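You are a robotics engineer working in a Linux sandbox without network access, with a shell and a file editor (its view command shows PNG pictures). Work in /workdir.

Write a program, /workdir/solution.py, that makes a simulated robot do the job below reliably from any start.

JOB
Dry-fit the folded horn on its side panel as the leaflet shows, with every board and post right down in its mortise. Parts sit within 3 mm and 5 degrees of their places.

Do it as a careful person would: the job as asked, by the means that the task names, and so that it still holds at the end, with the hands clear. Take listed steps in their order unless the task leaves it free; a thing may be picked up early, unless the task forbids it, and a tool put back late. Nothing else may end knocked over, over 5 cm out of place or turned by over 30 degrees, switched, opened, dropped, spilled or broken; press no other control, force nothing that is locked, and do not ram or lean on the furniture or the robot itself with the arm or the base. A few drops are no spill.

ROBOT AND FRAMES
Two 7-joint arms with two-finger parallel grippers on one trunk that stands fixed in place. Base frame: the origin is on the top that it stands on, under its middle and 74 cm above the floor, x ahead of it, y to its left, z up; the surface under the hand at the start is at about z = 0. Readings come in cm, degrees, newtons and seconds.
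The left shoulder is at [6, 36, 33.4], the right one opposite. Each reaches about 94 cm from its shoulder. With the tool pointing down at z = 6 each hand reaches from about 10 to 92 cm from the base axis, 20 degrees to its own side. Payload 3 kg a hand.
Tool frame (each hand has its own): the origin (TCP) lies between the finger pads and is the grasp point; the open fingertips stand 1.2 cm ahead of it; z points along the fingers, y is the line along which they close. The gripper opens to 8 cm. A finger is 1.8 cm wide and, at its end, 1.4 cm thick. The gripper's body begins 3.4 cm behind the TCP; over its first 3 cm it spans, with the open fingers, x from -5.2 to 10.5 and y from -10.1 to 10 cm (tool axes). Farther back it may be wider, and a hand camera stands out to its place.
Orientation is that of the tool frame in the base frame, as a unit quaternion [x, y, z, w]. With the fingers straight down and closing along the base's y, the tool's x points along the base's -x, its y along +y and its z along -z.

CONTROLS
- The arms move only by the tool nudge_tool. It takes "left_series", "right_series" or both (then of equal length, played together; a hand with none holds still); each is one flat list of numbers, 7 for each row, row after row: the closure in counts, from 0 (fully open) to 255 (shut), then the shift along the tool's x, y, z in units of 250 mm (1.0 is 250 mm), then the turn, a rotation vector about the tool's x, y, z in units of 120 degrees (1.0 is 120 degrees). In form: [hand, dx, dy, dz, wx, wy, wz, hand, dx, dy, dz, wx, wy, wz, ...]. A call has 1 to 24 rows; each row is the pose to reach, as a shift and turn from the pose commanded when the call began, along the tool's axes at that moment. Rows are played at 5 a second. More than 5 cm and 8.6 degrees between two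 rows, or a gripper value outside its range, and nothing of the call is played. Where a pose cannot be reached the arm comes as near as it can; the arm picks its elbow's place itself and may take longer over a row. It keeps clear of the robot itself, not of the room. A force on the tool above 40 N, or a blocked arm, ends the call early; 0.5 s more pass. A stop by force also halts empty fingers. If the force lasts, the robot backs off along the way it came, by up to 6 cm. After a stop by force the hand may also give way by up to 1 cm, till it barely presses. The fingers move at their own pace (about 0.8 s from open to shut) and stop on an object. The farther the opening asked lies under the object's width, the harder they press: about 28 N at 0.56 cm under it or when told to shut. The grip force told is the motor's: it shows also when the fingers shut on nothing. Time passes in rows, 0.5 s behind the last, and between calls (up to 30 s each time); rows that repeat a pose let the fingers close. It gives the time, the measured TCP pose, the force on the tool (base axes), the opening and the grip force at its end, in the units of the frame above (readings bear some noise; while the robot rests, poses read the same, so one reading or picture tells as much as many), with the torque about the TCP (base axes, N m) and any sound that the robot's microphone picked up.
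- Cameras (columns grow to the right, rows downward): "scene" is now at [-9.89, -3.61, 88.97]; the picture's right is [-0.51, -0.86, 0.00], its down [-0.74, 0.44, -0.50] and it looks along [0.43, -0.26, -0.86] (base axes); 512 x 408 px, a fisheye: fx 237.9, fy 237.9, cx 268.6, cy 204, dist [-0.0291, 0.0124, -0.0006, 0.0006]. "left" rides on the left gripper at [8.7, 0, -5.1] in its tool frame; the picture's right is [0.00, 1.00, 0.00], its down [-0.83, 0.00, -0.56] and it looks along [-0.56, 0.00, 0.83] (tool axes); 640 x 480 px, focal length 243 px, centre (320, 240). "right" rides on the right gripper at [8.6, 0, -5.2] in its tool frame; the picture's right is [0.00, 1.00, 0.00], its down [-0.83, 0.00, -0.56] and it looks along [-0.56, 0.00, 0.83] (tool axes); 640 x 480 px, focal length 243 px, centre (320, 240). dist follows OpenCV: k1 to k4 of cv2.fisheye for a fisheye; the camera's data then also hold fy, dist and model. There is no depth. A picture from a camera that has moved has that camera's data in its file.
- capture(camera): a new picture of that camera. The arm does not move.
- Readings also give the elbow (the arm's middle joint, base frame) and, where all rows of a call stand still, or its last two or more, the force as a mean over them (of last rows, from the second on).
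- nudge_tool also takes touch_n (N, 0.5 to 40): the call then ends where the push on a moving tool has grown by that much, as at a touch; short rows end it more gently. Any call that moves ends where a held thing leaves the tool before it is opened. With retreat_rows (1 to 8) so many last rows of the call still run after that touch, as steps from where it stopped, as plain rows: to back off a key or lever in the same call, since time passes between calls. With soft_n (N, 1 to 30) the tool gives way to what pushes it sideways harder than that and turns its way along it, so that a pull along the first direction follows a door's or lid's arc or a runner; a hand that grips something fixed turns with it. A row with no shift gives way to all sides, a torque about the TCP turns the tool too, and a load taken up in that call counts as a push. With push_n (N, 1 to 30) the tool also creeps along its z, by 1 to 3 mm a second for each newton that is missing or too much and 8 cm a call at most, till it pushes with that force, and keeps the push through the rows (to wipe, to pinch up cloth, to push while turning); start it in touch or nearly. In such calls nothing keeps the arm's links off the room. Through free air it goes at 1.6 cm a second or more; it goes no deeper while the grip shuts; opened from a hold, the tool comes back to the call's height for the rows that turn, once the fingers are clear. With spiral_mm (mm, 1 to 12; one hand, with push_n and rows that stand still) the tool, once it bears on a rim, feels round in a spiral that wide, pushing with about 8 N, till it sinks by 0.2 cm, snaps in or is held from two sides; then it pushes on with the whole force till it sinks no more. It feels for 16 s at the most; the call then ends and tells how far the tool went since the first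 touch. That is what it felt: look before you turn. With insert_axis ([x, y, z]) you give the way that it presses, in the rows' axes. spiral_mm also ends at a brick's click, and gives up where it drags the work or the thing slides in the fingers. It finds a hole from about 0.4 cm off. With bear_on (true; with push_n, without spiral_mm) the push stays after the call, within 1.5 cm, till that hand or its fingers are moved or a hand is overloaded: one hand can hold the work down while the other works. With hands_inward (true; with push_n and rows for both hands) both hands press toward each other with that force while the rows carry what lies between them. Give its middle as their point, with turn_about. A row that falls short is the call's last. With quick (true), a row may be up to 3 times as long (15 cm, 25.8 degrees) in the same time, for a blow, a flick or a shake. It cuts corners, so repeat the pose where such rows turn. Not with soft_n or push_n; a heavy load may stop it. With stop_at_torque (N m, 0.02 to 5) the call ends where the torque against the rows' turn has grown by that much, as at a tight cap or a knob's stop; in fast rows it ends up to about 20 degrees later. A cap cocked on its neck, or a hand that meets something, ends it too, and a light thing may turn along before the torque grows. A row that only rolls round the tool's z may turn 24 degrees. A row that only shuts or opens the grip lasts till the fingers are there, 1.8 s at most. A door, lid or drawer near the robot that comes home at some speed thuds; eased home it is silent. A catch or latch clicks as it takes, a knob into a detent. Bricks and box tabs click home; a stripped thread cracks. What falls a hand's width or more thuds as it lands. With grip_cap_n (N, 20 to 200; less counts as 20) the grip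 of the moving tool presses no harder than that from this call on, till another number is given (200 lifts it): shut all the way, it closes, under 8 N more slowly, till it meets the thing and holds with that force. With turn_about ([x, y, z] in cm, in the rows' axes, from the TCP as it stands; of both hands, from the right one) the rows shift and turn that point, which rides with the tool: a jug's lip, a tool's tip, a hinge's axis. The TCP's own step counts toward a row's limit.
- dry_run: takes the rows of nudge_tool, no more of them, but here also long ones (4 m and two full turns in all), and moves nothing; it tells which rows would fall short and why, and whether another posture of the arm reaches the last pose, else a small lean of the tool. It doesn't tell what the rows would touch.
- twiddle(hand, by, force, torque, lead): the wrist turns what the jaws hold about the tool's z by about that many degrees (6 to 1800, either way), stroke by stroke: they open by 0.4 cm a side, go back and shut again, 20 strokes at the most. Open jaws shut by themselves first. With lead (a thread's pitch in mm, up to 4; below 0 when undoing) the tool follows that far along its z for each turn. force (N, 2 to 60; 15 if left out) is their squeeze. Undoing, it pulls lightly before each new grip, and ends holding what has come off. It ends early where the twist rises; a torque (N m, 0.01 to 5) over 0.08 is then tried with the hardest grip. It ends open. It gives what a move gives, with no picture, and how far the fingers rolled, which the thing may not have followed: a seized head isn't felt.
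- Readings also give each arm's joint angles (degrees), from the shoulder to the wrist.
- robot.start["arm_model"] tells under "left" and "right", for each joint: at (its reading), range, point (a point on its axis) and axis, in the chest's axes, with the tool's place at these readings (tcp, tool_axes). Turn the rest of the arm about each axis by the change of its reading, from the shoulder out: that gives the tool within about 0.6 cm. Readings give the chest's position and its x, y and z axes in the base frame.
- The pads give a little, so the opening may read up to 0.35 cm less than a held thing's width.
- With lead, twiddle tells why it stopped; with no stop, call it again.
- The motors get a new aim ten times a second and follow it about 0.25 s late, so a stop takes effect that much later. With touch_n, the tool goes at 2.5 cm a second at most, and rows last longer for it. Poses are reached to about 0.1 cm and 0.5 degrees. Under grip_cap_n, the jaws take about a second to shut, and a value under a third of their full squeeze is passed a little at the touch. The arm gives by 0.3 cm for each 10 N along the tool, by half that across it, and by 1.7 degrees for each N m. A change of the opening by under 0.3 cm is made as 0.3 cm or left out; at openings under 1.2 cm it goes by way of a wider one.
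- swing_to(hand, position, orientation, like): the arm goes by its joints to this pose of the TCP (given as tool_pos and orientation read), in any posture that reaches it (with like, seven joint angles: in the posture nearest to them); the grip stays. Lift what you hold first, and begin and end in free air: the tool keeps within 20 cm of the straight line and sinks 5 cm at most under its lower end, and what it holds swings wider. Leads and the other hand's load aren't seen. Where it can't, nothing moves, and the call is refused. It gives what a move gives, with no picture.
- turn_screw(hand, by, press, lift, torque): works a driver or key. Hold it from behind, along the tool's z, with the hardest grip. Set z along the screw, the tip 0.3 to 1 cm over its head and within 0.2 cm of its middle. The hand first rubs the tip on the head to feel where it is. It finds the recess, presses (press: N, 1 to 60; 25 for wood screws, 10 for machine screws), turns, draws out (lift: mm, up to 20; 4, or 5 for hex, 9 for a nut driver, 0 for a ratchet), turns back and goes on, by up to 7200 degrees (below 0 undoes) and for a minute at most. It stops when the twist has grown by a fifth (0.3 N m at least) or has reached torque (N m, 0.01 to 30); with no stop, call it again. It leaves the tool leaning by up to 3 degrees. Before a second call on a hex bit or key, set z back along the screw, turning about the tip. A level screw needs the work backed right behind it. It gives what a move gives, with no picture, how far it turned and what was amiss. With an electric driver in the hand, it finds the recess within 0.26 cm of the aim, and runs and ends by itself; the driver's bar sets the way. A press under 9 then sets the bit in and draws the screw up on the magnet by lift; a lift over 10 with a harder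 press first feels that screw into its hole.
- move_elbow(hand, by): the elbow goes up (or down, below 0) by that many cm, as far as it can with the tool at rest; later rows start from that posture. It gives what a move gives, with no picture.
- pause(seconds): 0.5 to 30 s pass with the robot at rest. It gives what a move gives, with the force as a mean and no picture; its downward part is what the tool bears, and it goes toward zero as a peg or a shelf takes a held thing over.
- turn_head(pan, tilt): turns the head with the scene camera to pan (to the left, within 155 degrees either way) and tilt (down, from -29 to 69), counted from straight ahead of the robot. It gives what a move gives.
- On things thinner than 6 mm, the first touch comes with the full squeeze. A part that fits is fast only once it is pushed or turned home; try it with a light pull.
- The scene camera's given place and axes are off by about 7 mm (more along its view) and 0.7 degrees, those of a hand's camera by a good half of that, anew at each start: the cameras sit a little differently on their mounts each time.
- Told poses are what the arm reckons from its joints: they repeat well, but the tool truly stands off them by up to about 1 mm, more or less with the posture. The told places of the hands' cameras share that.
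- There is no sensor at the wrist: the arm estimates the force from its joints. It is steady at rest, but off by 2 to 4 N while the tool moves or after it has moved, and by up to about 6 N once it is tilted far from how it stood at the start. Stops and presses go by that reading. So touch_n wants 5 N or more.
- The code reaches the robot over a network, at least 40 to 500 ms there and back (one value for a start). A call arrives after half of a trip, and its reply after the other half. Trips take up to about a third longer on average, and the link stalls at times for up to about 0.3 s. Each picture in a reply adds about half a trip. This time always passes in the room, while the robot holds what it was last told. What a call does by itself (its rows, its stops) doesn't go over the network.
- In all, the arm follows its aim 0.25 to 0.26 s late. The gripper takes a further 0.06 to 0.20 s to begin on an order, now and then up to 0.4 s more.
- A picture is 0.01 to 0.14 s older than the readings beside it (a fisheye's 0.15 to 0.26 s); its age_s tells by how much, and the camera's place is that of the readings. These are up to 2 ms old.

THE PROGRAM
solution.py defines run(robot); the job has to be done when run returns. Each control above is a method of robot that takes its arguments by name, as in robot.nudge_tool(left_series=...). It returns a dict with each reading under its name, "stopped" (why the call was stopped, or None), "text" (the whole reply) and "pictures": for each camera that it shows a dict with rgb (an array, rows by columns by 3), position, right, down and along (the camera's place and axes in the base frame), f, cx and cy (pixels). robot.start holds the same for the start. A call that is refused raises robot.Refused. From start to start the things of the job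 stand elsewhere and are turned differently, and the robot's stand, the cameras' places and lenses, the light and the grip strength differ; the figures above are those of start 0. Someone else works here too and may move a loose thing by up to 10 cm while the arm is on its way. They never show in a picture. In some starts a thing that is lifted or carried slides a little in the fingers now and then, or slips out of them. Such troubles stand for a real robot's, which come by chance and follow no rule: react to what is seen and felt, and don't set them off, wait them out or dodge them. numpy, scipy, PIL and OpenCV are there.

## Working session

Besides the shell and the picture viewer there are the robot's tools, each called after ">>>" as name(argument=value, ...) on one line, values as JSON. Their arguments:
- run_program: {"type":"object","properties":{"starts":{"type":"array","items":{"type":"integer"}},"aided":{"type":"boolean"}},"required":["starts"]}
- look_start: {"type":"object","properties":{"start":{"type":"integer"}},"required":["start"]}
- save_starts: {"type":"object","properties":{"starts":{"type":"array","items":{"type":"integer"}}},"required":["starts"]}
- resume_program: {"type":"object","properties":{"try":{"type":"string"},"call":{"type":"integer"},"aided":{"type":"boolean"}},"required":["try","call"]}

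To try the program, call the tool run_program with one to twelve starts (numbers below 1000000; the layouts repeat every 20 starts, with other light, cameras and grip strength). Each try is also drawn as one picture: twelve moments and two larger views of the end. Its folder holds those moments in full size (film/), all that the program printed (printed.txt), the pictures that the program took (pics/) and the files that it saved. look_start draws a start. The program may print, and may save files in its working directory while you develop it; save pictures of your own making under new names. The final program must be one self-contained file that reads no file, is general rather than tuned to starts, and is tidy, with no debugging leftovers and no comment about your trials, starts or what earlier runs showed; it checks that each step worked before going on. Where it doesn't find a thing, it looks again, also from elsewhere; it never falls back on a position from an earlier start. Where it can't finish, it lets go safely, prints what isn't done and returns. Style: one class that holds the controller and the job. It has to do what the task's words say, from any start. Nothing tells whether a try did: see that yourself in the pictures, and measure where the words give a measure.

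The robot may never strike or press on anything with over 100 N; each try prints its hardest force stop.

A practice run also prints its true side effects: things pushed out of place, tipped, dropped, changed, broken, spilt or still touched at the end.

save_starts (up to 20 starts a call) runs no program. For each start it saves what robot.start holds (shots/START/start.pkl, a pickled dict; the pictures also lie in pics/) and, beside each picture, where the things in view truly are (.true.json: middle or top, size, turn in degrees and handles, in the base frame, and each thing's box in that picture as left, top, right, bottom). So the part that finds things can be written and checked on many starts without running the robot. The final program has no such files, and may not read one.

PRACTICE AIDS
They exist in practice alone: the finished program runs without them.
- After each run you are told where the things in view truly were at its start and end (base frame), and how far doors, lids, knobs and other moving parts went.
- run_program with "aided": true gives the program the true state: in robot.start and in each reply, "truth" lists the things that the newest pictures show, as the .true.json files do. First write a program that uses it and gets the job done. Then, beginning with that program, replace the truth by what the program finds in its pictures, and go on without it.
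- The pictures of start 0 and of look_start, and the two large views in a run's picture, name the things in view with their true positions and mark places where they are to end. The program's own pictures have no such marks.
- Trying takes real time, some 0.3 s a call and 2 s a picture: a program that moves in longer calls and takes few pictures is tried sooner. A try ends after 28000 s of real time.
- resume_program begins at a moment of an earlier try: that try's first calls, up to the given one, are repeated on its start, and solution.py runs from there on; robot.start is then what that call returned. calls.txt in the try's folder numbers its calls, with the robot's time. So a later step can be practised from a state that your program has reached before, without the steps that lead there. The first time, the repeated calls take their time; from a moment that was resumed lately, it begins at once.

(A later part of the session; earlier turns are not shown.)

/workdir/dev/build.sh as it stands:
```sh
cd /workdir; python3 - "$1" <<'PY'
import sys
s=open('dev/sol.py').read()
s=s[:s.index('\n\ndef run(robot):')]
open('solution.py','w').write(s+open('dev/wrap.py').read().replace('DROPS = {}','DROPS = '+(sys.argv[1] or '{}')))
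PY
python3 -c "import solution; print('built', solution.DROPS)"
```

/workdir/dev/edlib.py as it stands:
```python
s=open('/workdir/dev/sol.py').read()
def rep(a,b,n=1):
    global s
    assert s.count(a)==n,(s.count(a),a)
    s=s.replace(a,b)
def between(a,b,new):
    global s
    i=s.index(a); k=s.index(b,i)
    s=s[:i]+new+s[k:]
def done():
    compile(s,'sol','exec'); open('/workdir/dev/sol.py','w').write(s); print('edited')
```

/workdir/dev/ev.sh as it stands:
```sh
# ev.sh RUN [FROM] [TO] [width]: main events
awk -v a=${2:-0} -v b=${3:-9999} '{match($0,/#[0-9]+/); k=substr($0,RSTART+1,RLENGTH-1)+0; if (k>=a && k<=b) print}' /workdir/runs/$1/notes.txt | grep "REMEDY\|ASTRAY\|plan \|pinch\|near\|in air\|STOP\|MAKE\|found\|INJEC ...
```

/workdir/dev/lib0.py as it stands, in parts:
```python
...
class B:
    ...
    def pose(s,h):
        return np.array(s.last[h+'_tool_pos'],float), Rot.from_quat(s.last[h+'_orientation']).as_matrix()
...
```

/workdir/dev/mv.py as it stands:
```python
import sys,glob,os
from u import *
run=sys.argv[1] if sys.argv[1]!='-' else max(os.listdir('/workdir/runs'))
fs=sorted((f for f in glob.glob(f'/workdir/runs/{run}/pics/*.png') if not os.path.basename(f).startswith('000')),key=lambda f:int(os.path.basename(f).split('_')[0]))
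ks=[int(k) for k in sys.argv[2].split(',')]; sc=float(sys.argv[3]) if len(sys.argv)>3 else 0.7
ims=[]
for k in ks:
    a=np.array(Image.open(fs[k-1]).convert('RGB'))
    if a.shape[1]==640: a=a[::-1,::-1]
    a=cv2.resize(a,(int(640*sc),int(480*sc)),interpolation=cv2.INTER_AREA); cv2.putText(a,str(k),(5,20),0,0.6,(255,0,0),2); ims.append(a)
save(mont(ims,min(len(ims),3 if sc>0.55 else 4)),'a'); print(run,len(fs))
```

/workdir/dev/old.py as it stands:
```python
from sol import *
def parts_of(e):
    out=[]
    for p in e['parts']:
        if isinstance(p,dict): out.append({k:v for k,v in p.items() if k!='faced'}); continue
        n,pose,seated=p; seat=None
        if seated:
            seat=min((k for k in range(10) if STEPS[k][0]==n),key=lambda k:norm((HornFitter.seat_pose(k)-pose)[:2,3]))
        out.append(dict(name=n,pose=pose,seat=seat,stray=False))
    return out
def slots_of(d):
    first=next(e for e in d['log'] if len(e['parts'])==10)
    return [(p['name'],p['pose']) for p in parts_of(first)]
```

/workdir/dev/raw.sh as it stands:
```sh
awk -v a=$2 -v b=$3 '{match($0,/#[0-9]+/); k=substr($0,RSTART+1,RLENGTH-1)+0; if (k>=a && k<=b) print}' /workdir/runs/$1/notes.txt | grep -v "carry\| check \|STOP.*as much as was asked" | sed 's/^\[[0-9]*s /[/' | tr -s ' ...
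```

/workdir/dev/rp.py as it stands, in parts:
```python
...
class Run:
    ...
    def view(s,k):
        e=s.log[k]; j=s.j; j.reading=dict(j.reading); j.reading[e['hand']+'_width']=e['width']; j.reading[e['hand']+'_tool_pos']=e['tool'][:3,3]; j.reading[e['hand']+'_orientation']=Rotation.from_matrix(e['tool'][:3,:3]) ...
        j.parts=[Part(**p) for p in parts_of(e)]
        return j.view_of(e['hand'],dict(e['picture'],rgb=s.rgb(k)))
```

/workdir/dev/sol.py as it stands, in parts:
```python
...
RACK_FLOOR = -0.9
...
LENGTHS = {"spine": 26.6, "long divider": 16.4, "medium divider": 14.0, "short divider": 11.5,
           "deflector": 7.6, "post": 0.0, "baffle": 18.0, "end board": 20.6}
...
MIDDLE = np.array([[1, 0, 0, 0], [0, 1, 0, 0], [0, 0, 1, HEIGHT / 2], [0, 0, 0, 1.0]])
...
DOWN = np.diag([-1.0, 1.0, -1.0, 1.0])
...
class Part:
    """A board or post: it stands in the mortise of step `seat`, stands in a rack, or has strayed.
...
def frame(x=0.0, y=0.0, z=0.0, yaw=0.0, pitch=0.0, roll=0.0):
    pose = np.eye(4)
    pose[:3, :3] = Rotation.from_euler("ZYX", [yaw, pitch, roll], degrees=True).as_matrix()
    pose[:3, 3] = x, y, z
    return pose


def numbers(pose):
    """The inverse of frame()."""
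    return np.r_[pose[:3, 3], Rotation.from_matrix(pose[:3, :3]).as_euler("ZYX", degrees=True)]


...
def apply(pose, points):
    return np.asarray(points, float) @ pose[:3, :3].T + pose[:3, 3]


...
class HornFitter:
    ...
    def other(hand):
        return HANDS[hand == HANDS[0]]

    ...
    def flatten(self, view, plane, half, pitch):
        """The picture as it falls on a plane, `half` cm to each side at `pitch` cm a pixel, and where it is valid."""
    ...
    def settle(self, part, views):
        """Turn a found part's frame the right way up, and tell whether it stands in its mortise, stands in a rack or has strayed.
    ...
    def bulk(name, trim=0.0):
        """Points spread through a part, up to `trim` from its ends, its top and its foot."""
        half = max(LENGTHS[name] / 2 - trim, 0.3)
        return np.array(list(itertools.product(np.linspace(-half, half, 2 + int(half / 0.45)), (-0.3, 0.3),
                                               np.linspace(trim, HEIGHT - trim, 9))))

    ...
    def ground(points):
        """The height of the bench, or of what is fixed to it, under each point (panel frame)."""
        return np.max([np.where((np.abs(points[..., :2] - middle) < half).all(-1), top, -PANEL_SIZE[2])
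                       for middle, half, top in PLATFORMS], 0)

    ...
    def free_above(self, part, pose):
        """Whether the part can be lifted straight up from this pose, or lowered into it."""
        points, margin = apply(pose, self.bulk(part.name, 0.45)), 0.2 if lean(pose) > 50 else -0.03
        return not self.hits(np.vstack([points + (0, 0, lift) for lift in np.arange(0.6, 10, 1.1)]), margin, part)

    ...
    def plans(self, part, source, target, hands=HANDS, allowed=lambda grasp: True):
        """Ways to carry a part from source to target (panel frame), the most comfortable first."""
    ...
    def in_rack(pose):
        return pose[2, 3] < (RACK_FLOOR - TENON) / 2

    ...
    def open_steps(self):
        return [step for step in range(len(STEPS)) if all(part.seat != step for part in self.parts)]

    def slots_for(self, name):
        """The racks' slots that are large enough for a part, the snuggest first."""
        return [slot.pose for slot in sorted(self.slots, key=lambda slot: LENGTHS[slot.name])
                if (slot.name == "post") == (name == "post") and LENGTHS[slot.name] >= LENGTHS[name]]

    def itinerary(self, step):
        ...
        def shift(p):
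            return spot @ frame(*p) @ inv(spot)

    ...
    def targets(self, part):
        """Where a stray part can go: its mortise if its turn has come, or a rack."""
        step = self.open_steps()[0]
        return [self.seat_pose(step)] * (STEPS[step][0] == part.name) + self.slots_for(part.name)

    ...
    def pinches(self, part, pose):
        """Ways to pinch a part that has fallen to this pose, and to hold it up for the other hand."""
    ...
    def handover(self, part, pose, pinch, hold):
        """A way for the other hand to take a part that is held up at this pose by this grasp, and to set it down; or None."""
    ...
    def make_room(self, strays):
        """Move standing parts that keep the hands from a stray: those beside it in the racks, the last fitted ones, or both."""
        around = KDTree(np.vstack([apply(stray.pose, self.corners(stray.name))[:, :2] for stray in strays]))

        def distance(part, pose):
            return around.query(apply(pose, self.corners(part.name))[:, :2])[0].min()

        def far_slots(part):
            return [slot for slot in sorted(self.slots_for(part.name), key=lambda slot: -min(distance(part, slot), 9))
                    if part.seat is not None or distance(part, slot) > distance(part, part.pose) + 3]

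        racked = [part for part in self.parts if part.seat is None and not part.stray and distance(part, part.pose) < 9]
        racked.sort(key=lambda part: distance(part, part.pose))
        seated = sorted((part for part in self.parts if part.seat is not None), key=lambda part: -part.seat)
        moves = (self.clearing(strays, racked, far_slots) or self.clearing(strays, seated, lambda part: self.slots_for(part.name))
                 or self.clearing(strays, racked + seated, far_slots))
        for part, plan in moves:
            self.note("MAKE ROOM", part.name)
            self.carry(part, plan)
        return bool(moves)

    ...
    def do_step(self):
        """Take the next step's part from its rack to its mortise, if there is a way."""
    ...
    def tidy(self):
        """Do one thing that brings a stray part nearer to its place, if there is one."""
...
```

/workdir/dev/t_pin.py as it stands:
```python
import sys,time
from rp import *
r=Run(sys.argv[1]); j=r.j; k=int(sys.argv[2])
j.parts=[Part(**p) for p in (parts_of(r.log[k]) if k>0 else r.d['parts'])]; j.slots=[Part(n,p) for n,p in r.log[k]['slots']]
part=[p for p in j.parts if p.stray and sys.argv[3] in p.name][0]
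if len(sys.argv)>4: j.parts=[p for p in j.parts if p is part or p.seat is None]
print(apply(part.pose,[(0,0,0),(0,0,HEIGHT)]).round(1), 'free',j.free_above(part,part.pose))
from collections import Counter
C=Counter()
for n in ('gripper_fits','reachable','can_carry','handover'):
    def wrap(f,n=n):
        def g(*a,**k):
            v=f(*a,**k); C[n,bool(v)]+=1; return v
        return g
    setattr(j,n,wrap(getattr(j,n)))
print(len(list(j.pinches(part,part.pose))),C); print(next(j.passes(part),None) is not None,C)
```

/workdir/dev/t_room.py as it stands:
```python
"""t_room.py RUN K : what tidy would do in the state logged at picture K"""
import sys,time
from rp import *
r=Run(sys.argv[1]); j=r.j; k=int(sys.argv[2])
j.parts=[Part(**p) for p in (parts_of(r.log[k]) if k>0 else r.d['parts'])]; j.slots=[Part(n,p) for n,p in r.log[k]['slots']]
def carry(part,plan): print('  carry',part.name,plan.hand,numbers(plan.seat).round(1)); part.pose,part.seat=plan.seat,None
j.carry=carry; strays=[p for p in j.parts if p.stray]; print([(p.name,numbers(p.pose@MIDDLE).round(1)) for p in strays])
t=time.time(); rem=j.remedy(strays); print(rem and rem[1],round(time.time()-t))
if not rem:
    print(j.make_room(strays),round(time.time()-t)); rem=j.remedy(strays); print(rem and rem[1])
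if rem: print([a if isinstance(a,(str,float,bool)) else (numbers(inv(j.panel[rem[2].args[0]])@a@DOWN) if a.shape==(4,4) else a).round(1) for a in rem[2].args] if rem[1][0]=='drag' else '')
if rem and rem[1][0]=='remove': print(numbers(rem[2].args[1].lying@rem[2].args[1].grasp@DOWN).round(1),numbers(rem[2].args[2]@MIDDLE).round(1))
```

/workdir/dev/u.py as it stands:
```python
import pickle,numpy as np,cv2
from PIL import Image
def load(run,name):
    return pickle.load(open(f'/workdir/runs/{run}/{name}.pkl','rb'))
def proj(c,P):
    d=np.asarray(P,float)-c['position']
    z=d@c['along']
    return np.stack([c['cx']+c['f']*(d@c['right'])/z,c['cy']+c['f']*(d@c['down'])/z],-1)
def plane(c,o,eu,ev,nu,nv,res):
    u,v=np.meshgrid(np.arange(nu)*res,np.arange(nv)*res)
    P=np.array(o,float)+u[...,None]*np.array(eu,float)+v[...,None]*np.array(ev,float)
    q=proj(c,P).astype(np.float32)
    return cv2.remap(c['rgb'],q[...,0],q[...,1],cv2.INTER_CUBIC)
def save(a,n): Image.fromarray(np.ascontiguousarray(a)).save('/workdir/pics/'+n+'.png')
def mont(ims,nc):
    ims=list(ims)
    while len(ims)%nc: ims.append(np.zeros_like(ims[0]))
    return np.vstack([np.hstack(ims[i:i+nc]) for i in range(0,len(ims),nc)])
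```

>>> resume_program(try="049_start94", call=240, aided=true)

```text
start 94: the program ran to its end; ended at 882 s after 313 calls; force stops 0; side effects: none; picture: runs/050_start94/film.png
truly, at the start (base frame, cm): spine board middle [29.0, 26.4, 5.0], turned 0.0 degrees; long divider middle [29.0, 19.2, 5.0], turned 0.0 degrees; medium divider middle [29.0, -33.2, 5.0], turned 0.0 degrees; short divider middle [24.0, -29.6, 5.0], turned 0.0 degrees; deflector board middle [24.0, 15.6, 5.0], turned 0.0 degrees; baffle board middle [29.0, -36.8, 5.0], turned 0.0 degrees; end board middle [29.0, 22.8, 5.0], turned 0.0 degrees; end board middle [29.0, -40.4, 5.0], turned 0.0 degrees; beech brace post middle [36.0, 15.6, 5.0], turned 90.0 degrees; beech brace post middle [36.0, -29.6, 5.0], turned 90.0 degrees; leaflet middle [53.2, -8.7, 13.3], turned -87.0 degrees; ceramic resistor middle [37.5, 41.0, 1.5], turned -90.0 degrees; red capacitor middle [37.6, 49.0, 2.5], turned -90.0 degrees; ceramic resistor middle [31.8, 41.0, 1.5], turned -90.0 degrees; yellow capacitor middle [31.8, 49.0, 2.2], turned -90.0 degrees; mortised side panel middle [29.0, -7.0, 0.8], turned -90.0 degrees
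truly, at the end (base frame, cm): spine board middle [38.9, -7.0, 5.3], turned 90.0 degrees; long divider middle [27.9, -1.1, 5.3], turned 0.0 degrees; medium divider middle [31.3, -4.9, 5.3], turned 5.0 degrees; short divider middle [25.5, -10.6, 5.3], turned 5.0 degrees; deflector board middle [35.1, -17.1, 5.3], turned 45.0 degrees; baffle board middle [19.2, -2.7, 5.3], turned -90.0 degrees; end board middle [29.0, 6.8, 5.3], turned 0.0 degrees; end board middle [29.1, -20.9, 5.3], turned 0.0 degrees; beech brace post middle [23.5, -16.0, 5.3], turned 90.0 degrees; beech brace post middle [32.5, 2.9, 5.3], turned 90.0 degrees; leaflet middle [53.8, 72.0, 13.3], turned -90.0 degrees; red capacitor middle [37.6, 49.0, 2.5], turned -90.0 degrees; yellow capacitor middle [31.8, 49.0, 2.2], turned -90.0 degrees; crossover board middle [29.0, 72.0, 2.7], turned -90.0 degrees; ceramic resistor middle [37.5, 41.0, 1.5], turned -90.0 degrees; ceramic resistor middle [31.8, 41.0, 1.5], turned -90.0 degrees
DONE
```

```bash
cd /workdir/dev; ./raw.sh 050_start94 11 22 130 | head -30; ./ev.sh 049_start94 320 760 80 | grep -v "near\|pinched\|\] pinch \|in air\|plan \|drag row\|found defl\|deflector ('drag" | head -30
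```

```text
[#353] MAKE ROOM spine
[#637] INJECT medium divider 8
[#637] STOP left fly INJECTED DROP
[#637] ASTRAY
[#648] found medium divider [ 0.07 -29.76 1.11 179.55 -0.19 102.65] 0.93
[#648] found baffle [ 0.13 -33.49 1.06 179.26 0.09 -77.18] 0.91
[#648] found end board [ 0.09 -38.52 -0.33 179.56 -0.23 -99.01] 0.81
[#648] MAKE ROOM short divider
[#665] found medium divider [ 0.02 -29.93 1.15 -1.77 0.18 77.01] 0.92
[#665] found baffle [ 0.01 -33.66 1.12 -2.21 0.18 77.11] 0.9
[#665] found end board [ 0.12 -38.69 -0.29 -0.43 0.27 98.75] 0.8
[#676] found medium divider [ 0.03 -29.94 1.13 -1.75 0.08 -103.11] 0.92
[#676] found baffle [ 0.02 -33.67 1.11 -2.18 0.15 77.45] 0.9
[#676] found end board [ 0.12 -38.73 -0.32 -0.27 0.05 98.83] 0.91
[#687] found medium divider [ -0.01 -29.94 1.12 -1.68 0. 76.81] 0.88
[#687] found baffle [ -0.02 -33.66 1.13 -2.13 0.13 77.37] 0.84
[#687] found end board [ 0.1 -38.73 -0.31 -0.28 0.13 98.95] 0.86
[#699] found medium divider [ 0.02 -29.95 1.09 -1.68 -0.17 77.18] 0.91
[#699] found baffle [ -0. -33.68 1.06 -2.04 -0.33 76.67] 0.85
[#699] found end board [ 0.1 -38.73 -0.36 -0.16 -0.29 98.59] 0.92
[#710] found medium divider [ 0.02 -29.96 1.13 178.25 0.09 103.15] 0.91
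[#710] found baffle [ 0. -33.7 1.11 -2.16 -0.06 77.28] 0.89
[#710] found end board [ 0.1 -38.74 -0.31 -0.35 0.08 98.71] 0.81
[#721] found medium divider [ 0.02 -29.94 1.16 -1.74 0.14 76.78] 0.89
[#721] found baffle [ 0. -33.67 1.13 -2.18 0.1 76.93] 0.89
[#721] found end board [ 0.12 -38.71 -0.28 -0.39 0.25 98.66] 0.82
[#732] found medium divider [ 0.05 -29.9 1.08 -1.76 -0.01 -103.52] 0.9
[#732] found baffle [ 0.05 -33.64 1.05 -2.23 0.19 77.12] 0.82
[#732] found end board [ 0.15 -38.7 -0.38 -0.34 -0.03 98.85] 0.78
[#744] found medium divider [ 0.02 -29.96 1.07 -1.69 -0.23 77.15] 0.91
```

```bash
cd /workdir/dev; ./raw.sh 050_start94 0 24 130 | grep -v "truth\|in hand" | head -20; python3 t_pin.py 049_start94 -1 med | cut -c1-300; python3 mv.py 049_start94 741,742,743 0.7
```

```text
[#4] tuck right [ 26.1 -1. 21.2 133.3 20.1 66.2 36. ] [ 26.1 -1. 21.1 133.3 20.1 66.2 36. ] [-0. 0. 0. 0. 0. 0.] 1.3 None
[#23] found deflector [ 3.53 -11.18 3.73 130.43 89.94 102.09] 0.72
[#23] REMEDY deflector ('pinch', 'left', (2.0), (-3.0), (1.0), (0.0))
[#23] pinch deflector left [ 5.42 -10.16 5.53 -151.67 -0.01 -0.06]
[[  0.2 -25.7   0.1]
 [ -0.1 -34.2   2. ]] free True
12 Counter({('reachable', True): 119, ('reachable', False): 38, ('gripper_fits', False): 20, ('gripper_fits', True): 20, ('can_carry', True): 12})
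False Counter({('reachable', True): 238, ('reachable', False): 76, ('gripper_fits', False): 40, ('gripper_fits', True): 40, ('can_carry', True): 24, ('handover', False): 12})
049_start94 744
```

View /workdir/pics/a.png

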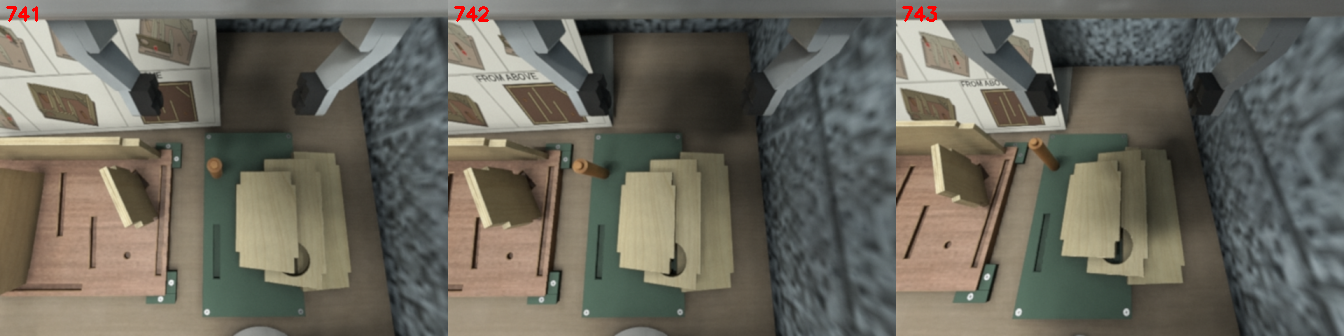

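```bash
cd /workdir/dev; cat > t_ho2.py <<'E'
import sys,time
from rp import *
r=Run(sys.argv[1]); j=r.j; k=int(sys.argv[2])
j.parts=[Part(**p) for p in (parts_of(r.log[k]) if k>0 else r.d['parts'])]; j.slots=[Part(n,p) for n,p in r.log[k]['slots']]
print([(p.name[:3],p.seat,p.stray) for p in j.parts]); print([(s.name[:3],s.pose[:2,3].round()) for s in j.slots])
part=[p for p in j.parts if p.stray and sys.argv[3] in p.name][0]
print([j.free_above(part,t) for t in j.targets(part)])
for pinch in j.pinches(part,part.pose):
    print(pinch.hand,numbers(pinch.lying@pinch.grasp@DOWN).round(),numbers(inv(MIDDLE)@pinch.grasp@DOWN)[:3].round(1),numbers(j.panel[pinch.hand]@pinch.air@MIDDLE).round(),[bool(next(j.plans(part,pinch.air,t,[j.other(pinch.hand)]),None)) for t in j.targets(part)])
E
python3 t_ho2.py 049_start94 -1 med | cut -c1-250
```

```text
[('end', None, False), ('lon', 1, False), ('spi', 0, False), ('pos', None, False), ('pos', None, False), ('sho', None, False), ('med', None, True), ('baf', None, True), ('end', None, True), ('def', None, True)]
[('end', array([-0., 30.])), ('lon', array([-0., 26.])), ('spi', array([-0., 33.])), ('def', array([-5., 23.])), ('pos', array([ 7., 23.])), ('end', array([  0., -33.])), ('pos', array([  7., -23.])), ('baf', array([  0., -30.])), ('sho', array([ -5.
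[True, True, False, False, False, False, True]
left [ -5. -30.   2. 173. -23.  14.] [-5.5  1.1  0. ] [45. 10. 38.  0.  0. 45.] [True, True, False, False, False, False, True]
left [ -5. -30.   2. 173. -23.  14.] [-5.5  1.1  0. ] [45. -0. 38.  0.  0. 45.] [True, True, False, False, False, False, True]
left [ -5. -30.   2. 173. -23.  14.] [-5.5  1.1  0. ] [40. 10. 38.  0.  0. 45.] [True, True, False, False, False, False, True]
left [ -5. -30.   2. 173. -23.  14.] [-5.5  1.1  0. ] [40.  0. 38.  0.  0. 45.] [True, True, False, False, False, False, True]
left [ -5. -30.   2. 173. -23.  14.] [-5.5  1.1  0. ] [50. 10. 38.  0.  0. 45.] [True, True, False, False, False, False, True]
left [ -5. -30.   2. 173. -23.  14.] [-5.5  1.1  0. ] [50. -0. 38.  0.  0. 45.] [True, True, False, False, False, False, True]
left [ -5. -30.   2. 173. -23.  14.] [5.5 1.1 0. ] [45. 10. 38.  0.  0. 45.] [True, True, False, False, False, False, True]
left [ -5. -30.   2. 173. -23.  14.] [5.5 1.1 0. ] [45. -0. 38.  0.  0. 45.] [True, True, False, False, False, False, True]
left [ -5. -30.   2. 173. -23.  14.] [5.5 1.1 0. ] [40. 10. 38.  0.  0. 45.] [True, True, False, False, False, False, True]
left [ -5. -30.   2. 173. -23.  14.] [5.5 1.1 0. ] [40.  0. 38.  0.  0. 45.] [True, True, False, False, False, False, True]
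left [ -5. -30.   2. 173. -23.  14.] [5.5 1.1 0. ] [50. 10. 38.  0.  0. 45.] [True, True, False, False, False, False, True]
left [ -5. -30.   2. 173. -23.  14.] [5.5 1.1 0. ] [50. -0. 38.  0.  0. 45.] [True, True, False, False, False, False, True]
```

```bash
cd /workdir/dev; python3 - <<'E'
from rp import *
r=Run('049_start94'); j=r.j; ims=[]
for k in (56,):
    v=r.view(k); h=r.log[k]['hand']
    im,valid=j.flatten(v,j.panel[h]@frame(0,28,-0.3),(14,8),0.025)
    ims.append(im[::-1]); 
    g=im.mean(2)
    for x in (-4,0,4): 
        col=g[:,int((x+14)/0.025)-10:int((x+14)/0.025)+10].mean(1); d=np.gradient(cv2.GaussianBlur(col[:,None],(0,0),3)[:,0])
        print(x,[(round(20+i*0.025,2),round(float(d[i]),1)) for i in range(1,len(d)-1) if abs(d[i])>0.5 and abs(d[i])>=abs(d[i-1]) and abs(d[i])>abs(d[i+1])])
save(np.uint8(np.clip(ims[0]*1.5,0,255)),'a')
E
```

```text
-4 [(20.5, -2.4), (22.02, -4.8), (22.3, 2.7), (23.2, 2.4), (25.57, -3.9), (25.82, 1.0), (26.7, 1.7), (29.05, -0.9), (29.45, 11.2), (30.73, -14.4), (31.75, 0.9), (32.83, -1.6), (33.73, -1.9), (33.98, 4.4), (35.5, 1.9)]
0 [(20.45, -2.1), (25.62, -4.2), (25.98, 2.1), (26.7, 1.2), (29.12, -1.1), (29.5, 13.6), (29.98, -2.0), (30.43, 2.5), (30.75, -16.0), (31.15, 0.6), (31.73, 0.9), (32.23, 0.5), (32.83, -0.8), (33.73, -2.1), (33.98, 4.3), (35.52, 2.3)]
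4 [(20.52, -2.0), (25.18, -0.5), (25.6, -4.4), (25.85, 2.8), (26.77, 1.0), (28.65, -0.5), (29.52, 13.4), (30.18, -1.0), (30.43, 0.7), (30.77, -14.0), (31.93, 0.7), (32.77, -0.8), (33.67, -0.7), (34.0, 3.1), (35.55, 2.4)]
```

View /workdir/pics/a.png

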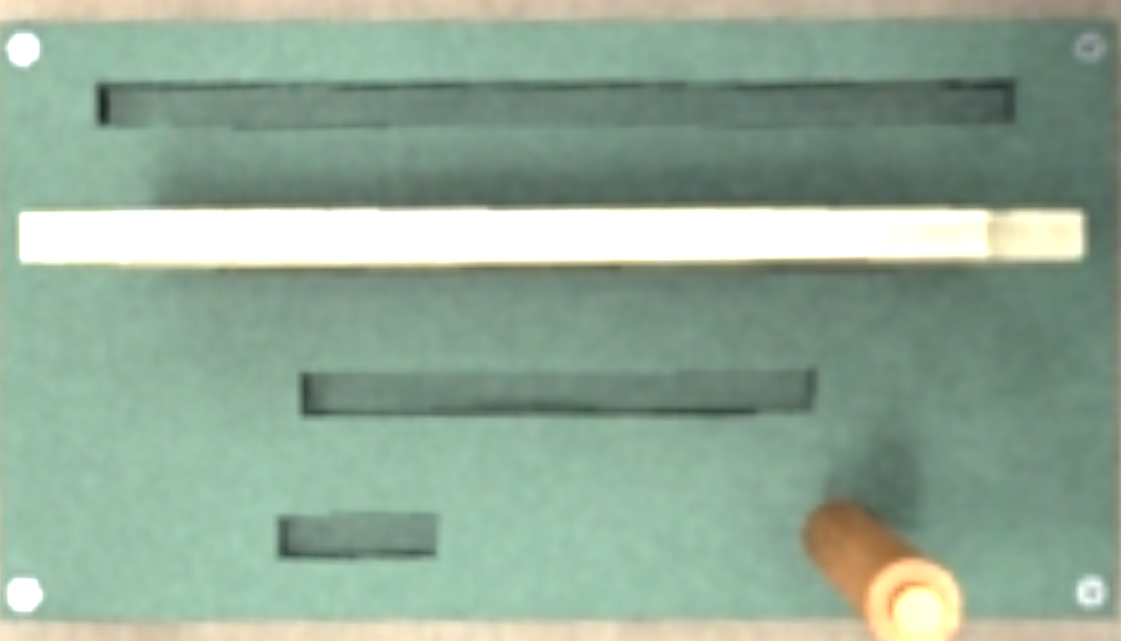

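```bash
cd /workdir/dev; python3 - <<'E'
from edlib import *
rep("""        return [slot.pose for slot in sorted(self.slots, key=lambda slot: LENGTHS[slot.name])
                if (slot.name == "post") == (name == "post") and LENGTHS[slot.name] >= LENGTHS[name]]
""","""        return [slot.pose for slot in sorted(self.slots, key=lambda slot: LENGTHS[slot.name]) if LENGTHS[slot.name] >= LENGTHS[name]]
""")
done()
E
cat > t_sim.py <<'E'
"""t_sim.py RUN K [names to restore] : play tidy/do_step on the model alone, with deeds taken to succeed"""
import sys,time
from rp import *
def simulate(j,verbose=True):
    log=[]
    def seat(part,plan):
        part.pose,part.stray=plan.seat,False; part.seat=None; part.seat=None if j.in_rack(plan.seat) else j.open_steps()[0]
        if part.name=='baffle' and not part.opening: part.opening=1
    def carry(part,plan): log.append(f"{part.name[:3]}>{'rack' if j.in_rack(plan.seat) else 'seat'}"); seat(part,plan)
    def pass_on(part,pinch):
        part.opening=pinch.end; plan=j.handover(part,pinch.air,pinch,pinch.grasp); log.append(f"PASS {part.name[:3]} {pinch.hand[0]}"); seat(part,plan)
    def remove(part,pinch,place): log.append('REMOVE '+part.name[:3]); part.pose=place; j.settle_sim(part)
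    def drag(hand,start,shift):
        part=j.last_part; log.append(f'DRAG {part.name[:3]} {shift[:2].round()}'); m=part.pose@MIDDLE; pts=apply(part.pose,j.bulk(part.name,0.45))+shift
        part.pose=frame(*(m[:3,3]+shift)[:2],j.ground(pts).max()+0.45,numbers(m)[3],0,90)@inv(MIDDLE)
    def tip_up(hand,tools,opening):
        part=j.last_part; log.append('TIP '+part.name[:3]); x,y,z,yaw=numbers(part.pose)[:4]; part.pose=frame(x,y,RACK_FLOOR if abs(y)>20 else -0.6,yaw); j.settle(part,[])
    j.carry,j.pass_on,j.remove,j.drag,j.tip_up=carry,pass_on,remove,drag,tip_up
    j.settle_sim=lambda part: j.settle(part,[]); j.face_baffle=lambda part: setattr(part,'opening',part.opening or 1)
    rem=j.remedy
    def remedy(strays):
        got=rem(strays)
        if got: j.last_part=got[0]
        return got
    j.remedy=remedy; j.note=lambda *a: None
    for _ in range(40):
        if not j.open_steps(): return True,log
        if not (j.tidy() or j.do_step()): break
    return False,log+[str([(p.name[:3],numbers(p.pose@MIDDLE).round()) for p in j.parts if p.stray])]
if __name__=='__main__':
    r=Run(sys.argv[1]); j=r.j; k=int(sys.argv[2])
    j.parts=[Part(**p) for p in (parts_of(r.log[k]) if k>0 else r.d['parts'])]; j.slots=[Part(n,p) for n,p in r.log[k]['slots']]
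    t=time.time(); print(*simulate(j),round(time.time()-t))
E
timeout 550 python3 t_sim.py 049_start94 -1
```

```text
edited
True ['PASS def l', 'pos>rack', 'PASS med r', 'PASS baf r', 'sho>seat', 'def>seat', 'pos>seat', 'baf>rack', 'DRAG end [4. 4.]', 'PASS end r', 'pos>seat', 'baf>seat', 'end>seat', 'end>seat'] 190
```

```bash
cd /workdir/dev; ./build.sh '{"medium divider":1,"most":1,"rows":(8,11)}'
```

```text
built {'medium divider': 1, 'most': 1, 'rows': (8, 11)}
```

>>> run_program(starts=[111,114,117,119], aided=true)

```text
start 111: the program ran to its end; ended at 1307 s after 664 calls; force stops 0; side effects: none; picture: runs/051_start111/film.png
truly, at the start (base frame, cm): spine board middle [29.0, 26.4, 5.0], turned 0.0 degrees; long divider middle [29.0, 19.2, 5.0], turned 0.0 degrees; medium divider middle [29.0, -33.2, 5.0], turned 0.0 degrees; short divider middle [24.0, -29.6, 5.0], turned 0.0 degrees; deflector board middle [24.0, 15.6, 5.0], turned 0.0 degrees; baffle board middle [29.0, -36.8, 5.0], turned 0.0 degrees; end board middle [29.0, 22.8, 5.0], turned 0.0 degrees; end board middle [29.0, -40.4, 5.0], turned 0.0 degrees; beech brace post middle [36.0, 15.6, 5.0], turned 90.0 degrees; beech brace post middle [36.0, -29.6, 5.0], turned 90.0 degrees; leaflet middle [54.4, -15.7, 13.3], turned -89.0 degrees; ceramic resistor middle [37.5, 41.0, 1.5], turned -90.0 degrees; red capacitor middle [37.6, 49.0, 2.5], turned -90.0 degrees; ceramic resistor middle [31.8, 41.0, 1.5], turned -90.0 degrees; yellow capacitor middle [31.9, 49.0, 2.2], turned -90.0 degrees; mortised side panel middle [29.0, -7.0, 0.8], turned -90.0 degrees
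truly, at the end (base frame, cm): spine board middle [38.9, -7.0, 5.3], turned 90.0 degrees; long divider middle [27.9, -1.0, 5.3], turned 0.0 degrees; medium divider middle [31.2, -4.9, 5.3], turned 5.0 degrees; short divider middle [25.5, -10.6, 5.3], turned -175.0 degrees; deflector board middle [35.1, -17.1, 5.3], turned 45.0 degrees; baffle board middle [29.0, 26.4, 4.9], turned 0.0 degrees; end board middle [29.0, 22.8, 5.0], turned 0.0 degrees; end board middle [29.0, -40.4, 5.0], turned 0.0 degrees; beech brace post middle [32.5, 2.9, 5.3], turned 90.0 degrees; beech brace post middle [40.2, -28.7, 2.1], turned 102.0 degrees; leaflet middle [53.9, 72.0, 13.3], turned -90.0 degrees; red capacitor middle [37.6, 49.0, 2.5], turned -90.0 degrees; yellow capacitor middle [31.9, 49.0, 2.2], turned -90.0 degrees; crossover board middle [29.0, 72.0, 2.7], turned -90.0 degrees; blue capacitor middle [26.0, 49.0, 2.0], turned -90.0 degrees; ceramic resistor middle [37.5, 41.0, 1.5], turned -90.0 degrees
Stopped: no way was found to go on. Not fitted: post, baffle, end board, end board.
[239s #36] INJECT medium divider 10

start 114: the program ran to its end; ended at 622 s after 302 calls; force stops 0; side effects: none; picture: runs/051_start114/film.png
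truly, at the start (base frame, cm): spine board middle [29.0, 26.4, 5.0], turned 0.0 degrees; long divider middle [29.0, 19.2, 5.0], turned 0.0 degrees; medium divider middle [29.0, -33.2, 5.0], turned 0.0 degrees; short divider middle [24.0, -29.6, 5.0], turned 0.0 degrees; deflector board middle [24.0, 15.6, 5.0], turned 0.0 degrees; baffle board middle [29.0, -36.8, 5.0], turned 0.0 degrees; end board middle [29.0, 22.8, 5.0], turned 0.0 degrees; end board middle [29.0, -40.4, 5.0], turned 0.0 degrees; beech brace post middle [36.0, 15.6, 5.0], turned 90.0 degrees; beech brace post middle [36.0, -29.6, 5.0], turned 90.0 degrees; leaflet middle [53.2, -8.8, 13.3], turned -87.0 degrees; ceramic resistor middle [37.5, 41.0, 1.5], turned -90.0 degrees; red capacitor middle [37.6, 49.0, 2.5], turned -90.0 degrees; ceramic resistor middle [31.8, 41.0, 1.5], turned -90.0 degrees; yellow capacitor middle [31.9, 49.0, 2.2], turned -90.0 degrees; blue capacitor middle [26.0, 49.0, 2.0], turned -90.0 degrees
truly, at the end (base frame, cm): spine board middle [38.9, -7.0, 5.3], turned 90.0 degrees; long divider middle [27.9, -1.0, 5.3], turned 0.0 degrees; medium divider middle [29.1, -44.4, 3.1], turned -3.0 degrees; short divider middle [24.0, -29.6, 5.0], turned 0.0 degrees; deflector board middle [24.0, 15.6, 5.0], turned 0.0 degrees; baffle board middle [28.8, -44.6, 2.2], turned -2.0 degrees; end board middle [29.0, 22.8, 5.0], turned 0.0 degrees; end board middle [28.9, -45.3, 1.2], turned 0.0 degrees; beech brace post middle [36.0, 15.6, 5.0], turned 90.0 degrees; beech brace post middle [36.0, -29.6, 5.0], turned 90.0 degrees; leaflet middle [53.9, 72.0, 13.3], turned -90.0 degrees; red capacitor middle [37.6, 49.0, 2.5], turned -90.0 degrees; yellow capacitor middle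 [31.9, 49.0, 2.2], turned -90.0 degrees; blue capacitor middle [26.0, 49.0, 2.0], turned -90.0 degrees; crossover board middle [29.0, 72.0, 2.7], turned -90.0 degrees; cartridge fuse middle [20.3, 49.0, 1.8], turned -90.0 degrees
Stopped: no way was found to go on. Not fitted: medium divider, short divider, deflector, post, post, baffle, end board, end board.
[230s #36] INJECT medium divider 10

start 117: the program ran to its end; ended at 1714 s after 928 calls; force stops 13, the hardest at 40 N; side effects: none; picture: runs/051_start117/film.png
truly, at the start (base frame, cm): spine board middle [29.0, 26.4, 5.0], turned 0.0 degrees; long divider middle [29.0, 19.2, 5.0], turned 0.0 degrees; medium divider middle [29.0, -33.2, 5.0], turned 0.0 degrees; short divider middle [24.0, -29.6, 5.0], turned 0.0 degrees; deflector board middle [24.0, 15.6, 5.0], turned 0.0 degrees; baffle board middle [29.0, -36.8, 5.0], turned 0.0 degrees; end board middle [29.0, 22.8, 5.0], turned 0.0 degrees; end board middle [29.0, -40.4, 5.0], turned 0.0 degrees; beech brace post middle [36.0, 15.6, 5.0], turned 90.0 degrees; beech brace post middle [36.0, -29.6, 5.0], turned 90.0 degrees; leaflet middle [54.7, -6.2, 13.3], turned -90.0 degrees; red capacitor middle [37.6, 49.0, 2.5], turned -90.0 degrees; mortised side panel middle [29.0, -7.0, 0.8], turned -90.0 degrees; leaflet middle [53.9, 72.0, 13.3], turned -90.0 degrees
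truly, at the end (base frame, cm): spine board middle [38.9, -7.0, 5.3], turned 90.0 degrees; long divider middle [28.0, -1.1, 5.3], turned 0.0 degrees; medium divider middle [31.3, -4.9, 5.3], turned -175.0 degrees; short divider middle [25.5, -10.6, 5.3], turned 5.0 degrees; deflector board middle [35.2, -17.1, 5.3], turned 45.0 degrees; baffle board middle [19.2, -2.7, 5.3], turned -90.0 degrees; end board middle [29.0, 6.8, 5.3], turned 0.0 degrees; end board middle [29.0, -20.9, 5.3], turned 180.0 degrees; beech brace post middle [23.5, -16.0, 5.3], turned 91.0 degrees; beech brace post middle [32.5, 2.9, 5.3], turned 90.0 degrees; leaflet middle [53.9, 72.0, 13.3], turned -90.0 degrees; red capacitor middle [37.6, 49.0, 2.5], turned -90.0 degrees; crossover board middle [29.0, 72.0, 2.7], turned -90.0 degrees; ceramic resistor middle [37.5, 41.0, 1.5], turned -90.0 degrees
All boards and posts are down in their mortises.
[236s #36] INJECT medium divider 8

start 119: the program ran to its end; ended at 735 s after 422 calls; force stops 0; side effects: none; picture: runs/051_start119/film.png
truly, at the start (base frame, cm): spine board middle [29.0, 16.4, 5.0], turned 0.0 degrees; long divider middle [29.0, 9.2, 5.0], turned 0.0 degrees; medium divider middle [29.0, -43.2, 5.0], turned 0.0 degrees; short divider middle [24.0, -39.6, 5.0], turned 0.0 degrees; deflector board middle [24.0, 5.6, 5.0], turned 0.0 degrees; baffle board middle [29.0, -46.8, 5.0], turned 0.0 degrees; end board middle [29.0, 12.8, 5.0], turned 0.0 degrees; end board middle [29.0, -50.4, 5.0], turned 0.0 degrees; beech brace post middle [36.0, 5.6, 5.0], turned 90.0 degrees; beech brace post middle [36.0, -39.6, 5.0], turned 90.0 degrees; leaflet middle [53.8, -19.9, 13.3], turned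 -88.0 degrees; ceramic resistor middle [37.5, 31.0, 1.5], turned -90.0 degrees; mortised side panel middle [29.0, -17.0, 0.8], turned -90.0 degrees; ceramic resistor middle [31.8, 31.0, 1.5], turned -90.0 degrees; red capacitor middle [37.6, 39.0, 2.5], turned -90.0 degrees; yellow capacitor middle [31.9, 39.0, 2.2], turned -90.0 degrees
truly, at the end (base frame, cm): spine board middle [38.8, -17.0, 5.3], turned 90.0 degrees; long divider middle [27.9, -11.1, 5.3], turned 0.0 degrees; medium divider middle [31.3, -14.9, 5.3], turned 5.0 degrees; short divider middle [25.5, -20.6, 5.3], turned 5.0 degrees; deflector board middle [35.1, -27.1, 5.3], turned 45.0 degrees; baffle board middle [19.1, -12.7, 5.3], turned -90.0 degrees; end board middle [29.0, -30.9, 5.3], turned 0.0 degrees; end board middle [29.0, -3.2, 5.3], turned 0.0 degrees; beech brace post middle [23.5, -26.0, 5.3], turned 90.0 degrees; beech brace post middle [32.5, -7.1, 5.3], turned 90.0 degrees; leaflet middle [53.9, 62.0, 13.3], turned -90.0 degrees; crossover board middle [29.0, 62.0, 2.7], turned -90.0 degrees; red capacitor middle [37.6, 39.0, 2.5], turned -90.0 degrees; yellow capacitor middle [31.9, 39.0, 2.2], turned -90.0 degrees; large copper coil middle [37.0, 84.0, 1.3], turned 90.0 degrees
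All boards and posts are down in their mortises.
[208s #36] INJECT medium divider 8
```

```bash
cd /workdir/dev; for r in 111 114 117; do echo == $r; ./ev.sh 051_start$r 36 400 90 | grep -v "near\|pinched\|\] pinch \|in air\|drag row" | awk '/found/{k=$3 $4; if (seen[k]++>1) next} {print}' | head -34; done; python3 mv.py 051_start114 45,46,47 0.7
```

```text
== 111
[#36] plan medium divider left (0, 0, (-0.5), 0, 2.7)
[#36] INJECT medium divider 10
[#36] STOP left fly INJECTED DROP
[#36] ASTRAY
[#47] found medium divider [ -0.65 -20.07 0.99 8.68 -0.98 92.06] 0.83
[#47] found post [ 11.25 -21.79 0.83 11.88 86.06 -179.84] 0.8
[#47] found short divider [ -5.12 -18.24 0.12 0.83 0.07 -87.79] 0.9
[#47] REMEDY medium divider ('drag', 90, True)
[#58] found medium divider [-0.7 -6.42 1.31 9.11 -0.22 89.32] 0.93
[#58] found post [ 11.05 -21.84 0.86 -166.42 89.38 -178.6 ] 0.82
[#58] found short divider [ -5.07 -6.12 0.36 -178.98 -0.87 90.39] 0.94
[#58] REMEDY medium divider ('pinch', 'left', (-2.0), (-2.0), (-1.0), (-0.0))
[#63] plan medium divider right (0, 180, (4.0), 10, 1.9)
[#69] ASTRAY
[#80] found spine [10.74 -0.01 3.85 90.2 -0.05 11.15] 0.71
[#80] REMEDY short divider ('pinch', 'left', (-3.0), (-2.0), (-1.0), (-0.0))
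[#85] plan short divider right (0, 180, (4.0), 10, 1.9)
[#100] found spine [10.67 0.03 3.85 90.01 0.19 10.08] 0.73
[#100] REMEDY spine ('tip', 0)
[#111] found spine [ 12.09 -0.03 4.45 -89.69 0.02 31.17] 0.55
[#111] MAKE ROOM baffle
[#113] plan baffle left (180, 180, (-3.0), 10, 2.3)
[#128] found spine [ 9.87 -0.03 3.84 89.92 0.26 -0.36] 0.83
[#130] plan short divider left (0, 0, (-3.0), 0, 2.7)
[#136] plan deflector right (180, 180, (0.0), 10, 1.9)
[#137] SLID deflector [-0. 0. -2.95 -0. 0. -0. ]
[#142] plan post left (300, 0, 0, 0, 2.7)
== 114
[#36] plan medium divider left (180, 180, (-2.0), 0, 2.7)
[#36] INJECT medium divider 10
[#36] STOP left fly INJECTED DROP
[#36] ASTRAY
[#47] found medium divider [ 0.06 -37.37 1.72 -3.07 0.58 99.18] 0.82
[#47] found end board [ 17.17 -2.33 3.65 -85.96 1.3 -35.67] 0.68
[#47] found baffle [ 1.21 -37.81 -0.16 178.03 0.43 83.84] 0.54
[#59] found medium divider [ 0.04 -37.38 1.71 -3.04 0.51 99.41] 0.83
[#59] found end board [16.98 -2.26 3.76 92.97 -0.44 38.43] 0.66
[#59] found baffle [ 1.3 -37.91 -0.69 -2.13 -1.43 94.39] 0.53
[#91] found baffle [17.21 -0.93 3.12 93.38 -2.01 34.72] 0.58
[#103] found baffle [17.08 -0.91 3.33 92.72 -0.1 35.9 ] 0.74
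== 117
[#36] plan medium divider left (180, 180, (-0.5), 0, 2.7)
[#36] INJECT medium divider 8
[#36] STOP left fly INJECTED DROP
[#36] ASTRAY
[#47] found medium divider [ 0.06 -29.76 1.17 179.9 -0.23 105.21] 0.85
[#47] found baffle [ -0.03 -33.35 1.16 -0.13 0.17 74.94] 0.83
[#47] found end board [ 0.12 -38.11 -0.18 179.92 -0.2 -98.89] 0.85
[#47] MAKE ROOM post
[#49] plan post right (90, 180, 0, 10, 2.3)
[#64] found medium divider [ 0.03 -29.85 1.04 179.67 -0.03 103.88] 0.92
[#64] found end board [ 0.12 -38.41 -0.4 -0.16 0.11 99.27] 0.83
[#64] found baffle [ -0.06 -33.48 1.02 -0.53 0.21 76.35] 0.83
[#64] REMEDY medium divider ('pinch', 'left', (2.0), (-10.0), (1.0), (-0.0))
[#69] plan medium divider right (180, 0, (2.0), 0, 2.7)
[#84] REMEDY baffle ('pinch', 'right', (3.0), (-11.0), (1.0), (-0.0))
[#88] plan baffle left (0, 0, (0.0), 0, 2.7)
[#103] MAKE ROOM baffle
[#105] plan baffle right (180, 180, (-2.5), 15, 1.5)
[#120] REMEDY end board ('drag', 45, False)
[#131] REMEDY end board ('drag', 45, False)
[#131] STOP right withdraw row 1 (right hand): the force on the tool passed its limit at 4
[#142] REMEDY end board ('drag', 90, True)
[#153] REMEDY end board ('drag', 90, False)
[#164] REMEDY end board ('drag', 45, True)
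[#175] REMEDY end board ('pinch', 'right', (4.0), (-11.0), (1.0), (-0.0))
[#179] plan end board left (0, 0, (-0.5), 0, 2.7)
[#196] plan short divider left (0, 180, (2.5), 0, 2.7)
[#202] plan deflector right (180, 180, (0.0), 10, 1.9)
[#208] plan post right (60, 0, 0, 0, 2.7)
[#214] plan post left (330, 0, 0, 0, 2.7)
[#220] plan baffle right (180, 180, (-3.5), 10, 1.5)
[#226] plan end board right (180, 180, (0.0), 0, 2.7)
[#232] plan end board left (0, 180, (-0.5), 0, 2.7)
051_start114 103
```

View /workdir/pics/a.png

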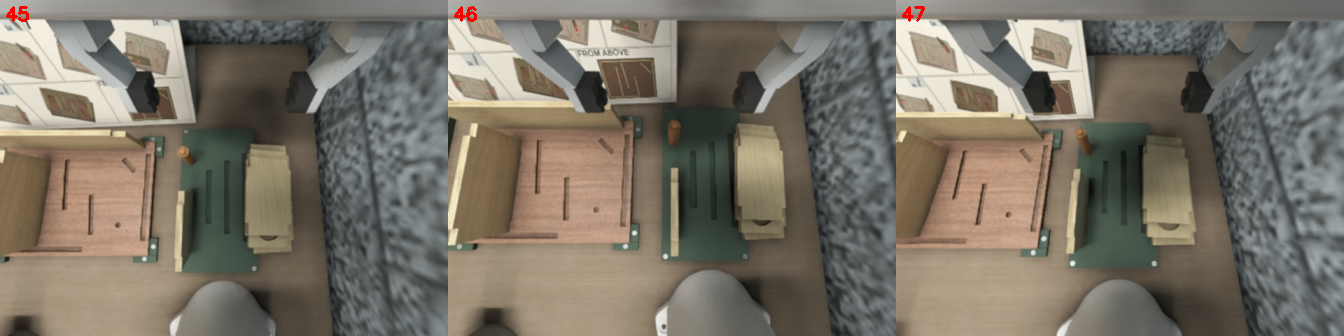

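```bash
cd /workdir/dev; grep -h "dragging\|REMEDY end\|found end\|limit" /workdir/runs/051_start117/notes.txt | sed 's/^\[[0-9]*s /[/' | tr -s ' ' | cut -c1-120 | sed -n '3,40p'; sed -i 's/distance(part, part.pose) < 9\]/distance(part, part.pose) < 13]/' sol.py; timeout 400 python3 t_room.py 051_start114 48 | cut -c1-250
```

```text
[#47] found end board [ 0.12 -38.11 -0.18 179.92 -0.2 -98.89] 0.85
[#64] found end board [ 0.12 -38.41 -0.4 -0.16 0.11 99.27] 0.83
[#84] found end board [ 0.16 -38.67 -0.36 -0.34 0.45 98.73] 0.95
[#103] found end board [ 0.18 -38.85 -0.37 -0.02 0.04 99.08] 0.97
[#120] found end board [ 0.16 -38.87 -0.42 -0.04 0.01 98.93] 0.97
[#120] REMEDY end board ('drag', 45, False)
[#120] dragging {'touch_n': 10} [ 4.66 -38.28 2.51 45.27 15.04 0.02] [ 0.9 -1.7 1.1] [0.28 0.14 0.04]
[#120] dragging {'touch_n': 7} [ 4.67 -38.27 1.66 45.28 15.15 0.07] [ 0.9 -2.1 1.7] [ 0.37 0.12 -0.1 ]
[#120] dragging {'touch_n': 7} [ 4.67 -38.26 1.79 45.28 15.15 0.07] [ 2. -1. 1.6] [ 0.11 0.09 -0.21]
[#120] dragging {} [ 4.69 -38.24 1.67 45.28 15.15 0.07] [ 1.5 -1.6 -0.9] [ 0.2 0.22 -0.11]
[#120] STOP right drag stopped in row 2 (right hand): the force on the tool passed its limit at 40 N (the readings are f
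[#120] dragging {} [ 5.7 -37.21 1.75 45.28 15.15 0.07] [ 2.2 -2.5 -0.6] [ 0.33 0.21 -0.25]
[#120] STOP right drag stopped in row 3 (right hand): the force on the tool passed its limit at 40 N (the readings are f
[#131] found end board [ 0.83 -38.31 -0.23 -1.33 0.5 99.44] 0.88
[#131] REMEDY end board ('drag', 45, False)
[#131] dragging {'touch_n': 10} [ 5.29 -38.19 2.6 44.91 15.15 0.02] [ 0.3 -2.5 -0.6] [ 0.29 -0.05 0.01]
[#131] dragging {'touch_n': 7} [ 5.32 -38.18 1.62 44.91 15.15 0.02] [ 1.6 -2.7 -0.4] [ 0.29 0.26 -0.08]
[#131] dragging {'touch_n': 7} [ 5.34 -38.17 1.65 44.92 15.11 0.13] [ 1.8 -1.1 -1.1] [ 0.12 0.15 -0.03]
[#131] STOP right drag stopped in row 2 (right hand): the force on the tool passed its limit at 40 N (the readings are f
[#131] dragging {} [ 5.37 -38.15 1.65 44.92 15.11 0.13] [ 0.9 -0.9 -0.8] [ 0.14 0.07 -0.23]
[#131] STOP right drag stopped in row 2 (right hand): the force on the tool passed its limit at 40 N (the readings are f
[#131] dragging {} [ 5.77 -37.8 1.67 44.9 15.04 -0.03] [ 0.7 -1.7 -0.4] [ 0.05 0.1 -0.12]
[#131] STOP right drag stopped in row 2 (right hand): the force on the tool passed its limit at 40 N (the readings are f
[#131] dragging {} [ 5.75 -37.79 1.69 44.9 15.04 -0.03] [ 1.5 -2.1 -2.5] [ 0.1 0.22 -0.08]
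[#131] STOP right withdraw stopped in row 1 (right hand): the force on the tool passed its limit at 40 N (the readings a
[#142] found end board [ 1.29 -37.81 -0.28 -2.03 0.61 100.02] 0.98
[#142] REMEDY end board ('drag', 90, True)
[#142] dragging {'touch_n': 10} [ 1.65 -35.47 3.06 -45. 15.09 0.07] [ 1.5 -0.4 -0.3] [-0.04 -0.02 -0.01]
[#142] dragging {'touch_n': 7} [ 1.64 -35.48 1.95 -45.07 14.97 0.36] [ 0.8 -2. -0.5] [ 0.14 0.08 -0.12]
[#142] STOP right drag stopped in row 10 (right hand): the force on the tool passed its limit at 40 N (the readings are 
[#142] dragging {'touch_n': 7} [ 1.66 -35.49 1.93 -44.96 15.08 0.33] [ 0.3 -1. -1.2] [0.02 0.06 0.07]
[#142] STOP right drag stopped in row 2 (right hand): the force on the tool passed its limit at 40 N (the readings are f
[#142] dragging {} [ 1.66 -35.47 1.93 -44.96 15.08 0.33] [ 1.6 -0.1 -0.8] [-0.04 0.15 0.03]
[#142] STOP right drag stopped in row 1 (right hand): the force on the tool passed its limit at 40 N (the readings are f
[#142] dragging {} [ 1.65 -35.48 1.94 -44.96 15.08 0.33] [ 2. -0.6 -0.7] [-0.11 0.22 0.19]
[#142] STOP right drag stopped in row 1 (right hand): the force on the tool passed its limit at 40 N (the readings are f
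[#153] found end board [ 1.68 -38.01 -0.29 -1.82 0.38 99.62] 0.93
[#153] REMEDY end board ('drag', 90, False)
[('medium divider', array([  0.1, -37.4,   1.7,  -3.1,   0.6,  99.2])), ('end board', array([17.2, -2.3,  3.6, 94. , -1.3, 35.7])), ('baffle', array([  1.2, -37.8,  -0.2,  -2. ,  -0.4,  96.2]))]
None 5
MAKE ROOM short divider
  carry short divider left [-0.1 26.3 -0.9 -0.   0.   0. ]
MAKE ROOM post
  carry post right [-0.  33.4 -0.9  0.   0.   0. ]
True 20
('drag', 90, True)
['right', array([  3.1, -34.8,   4. ,   0. ,  15. ,  -0. ]), array([-0., 11.,  0.])]
```

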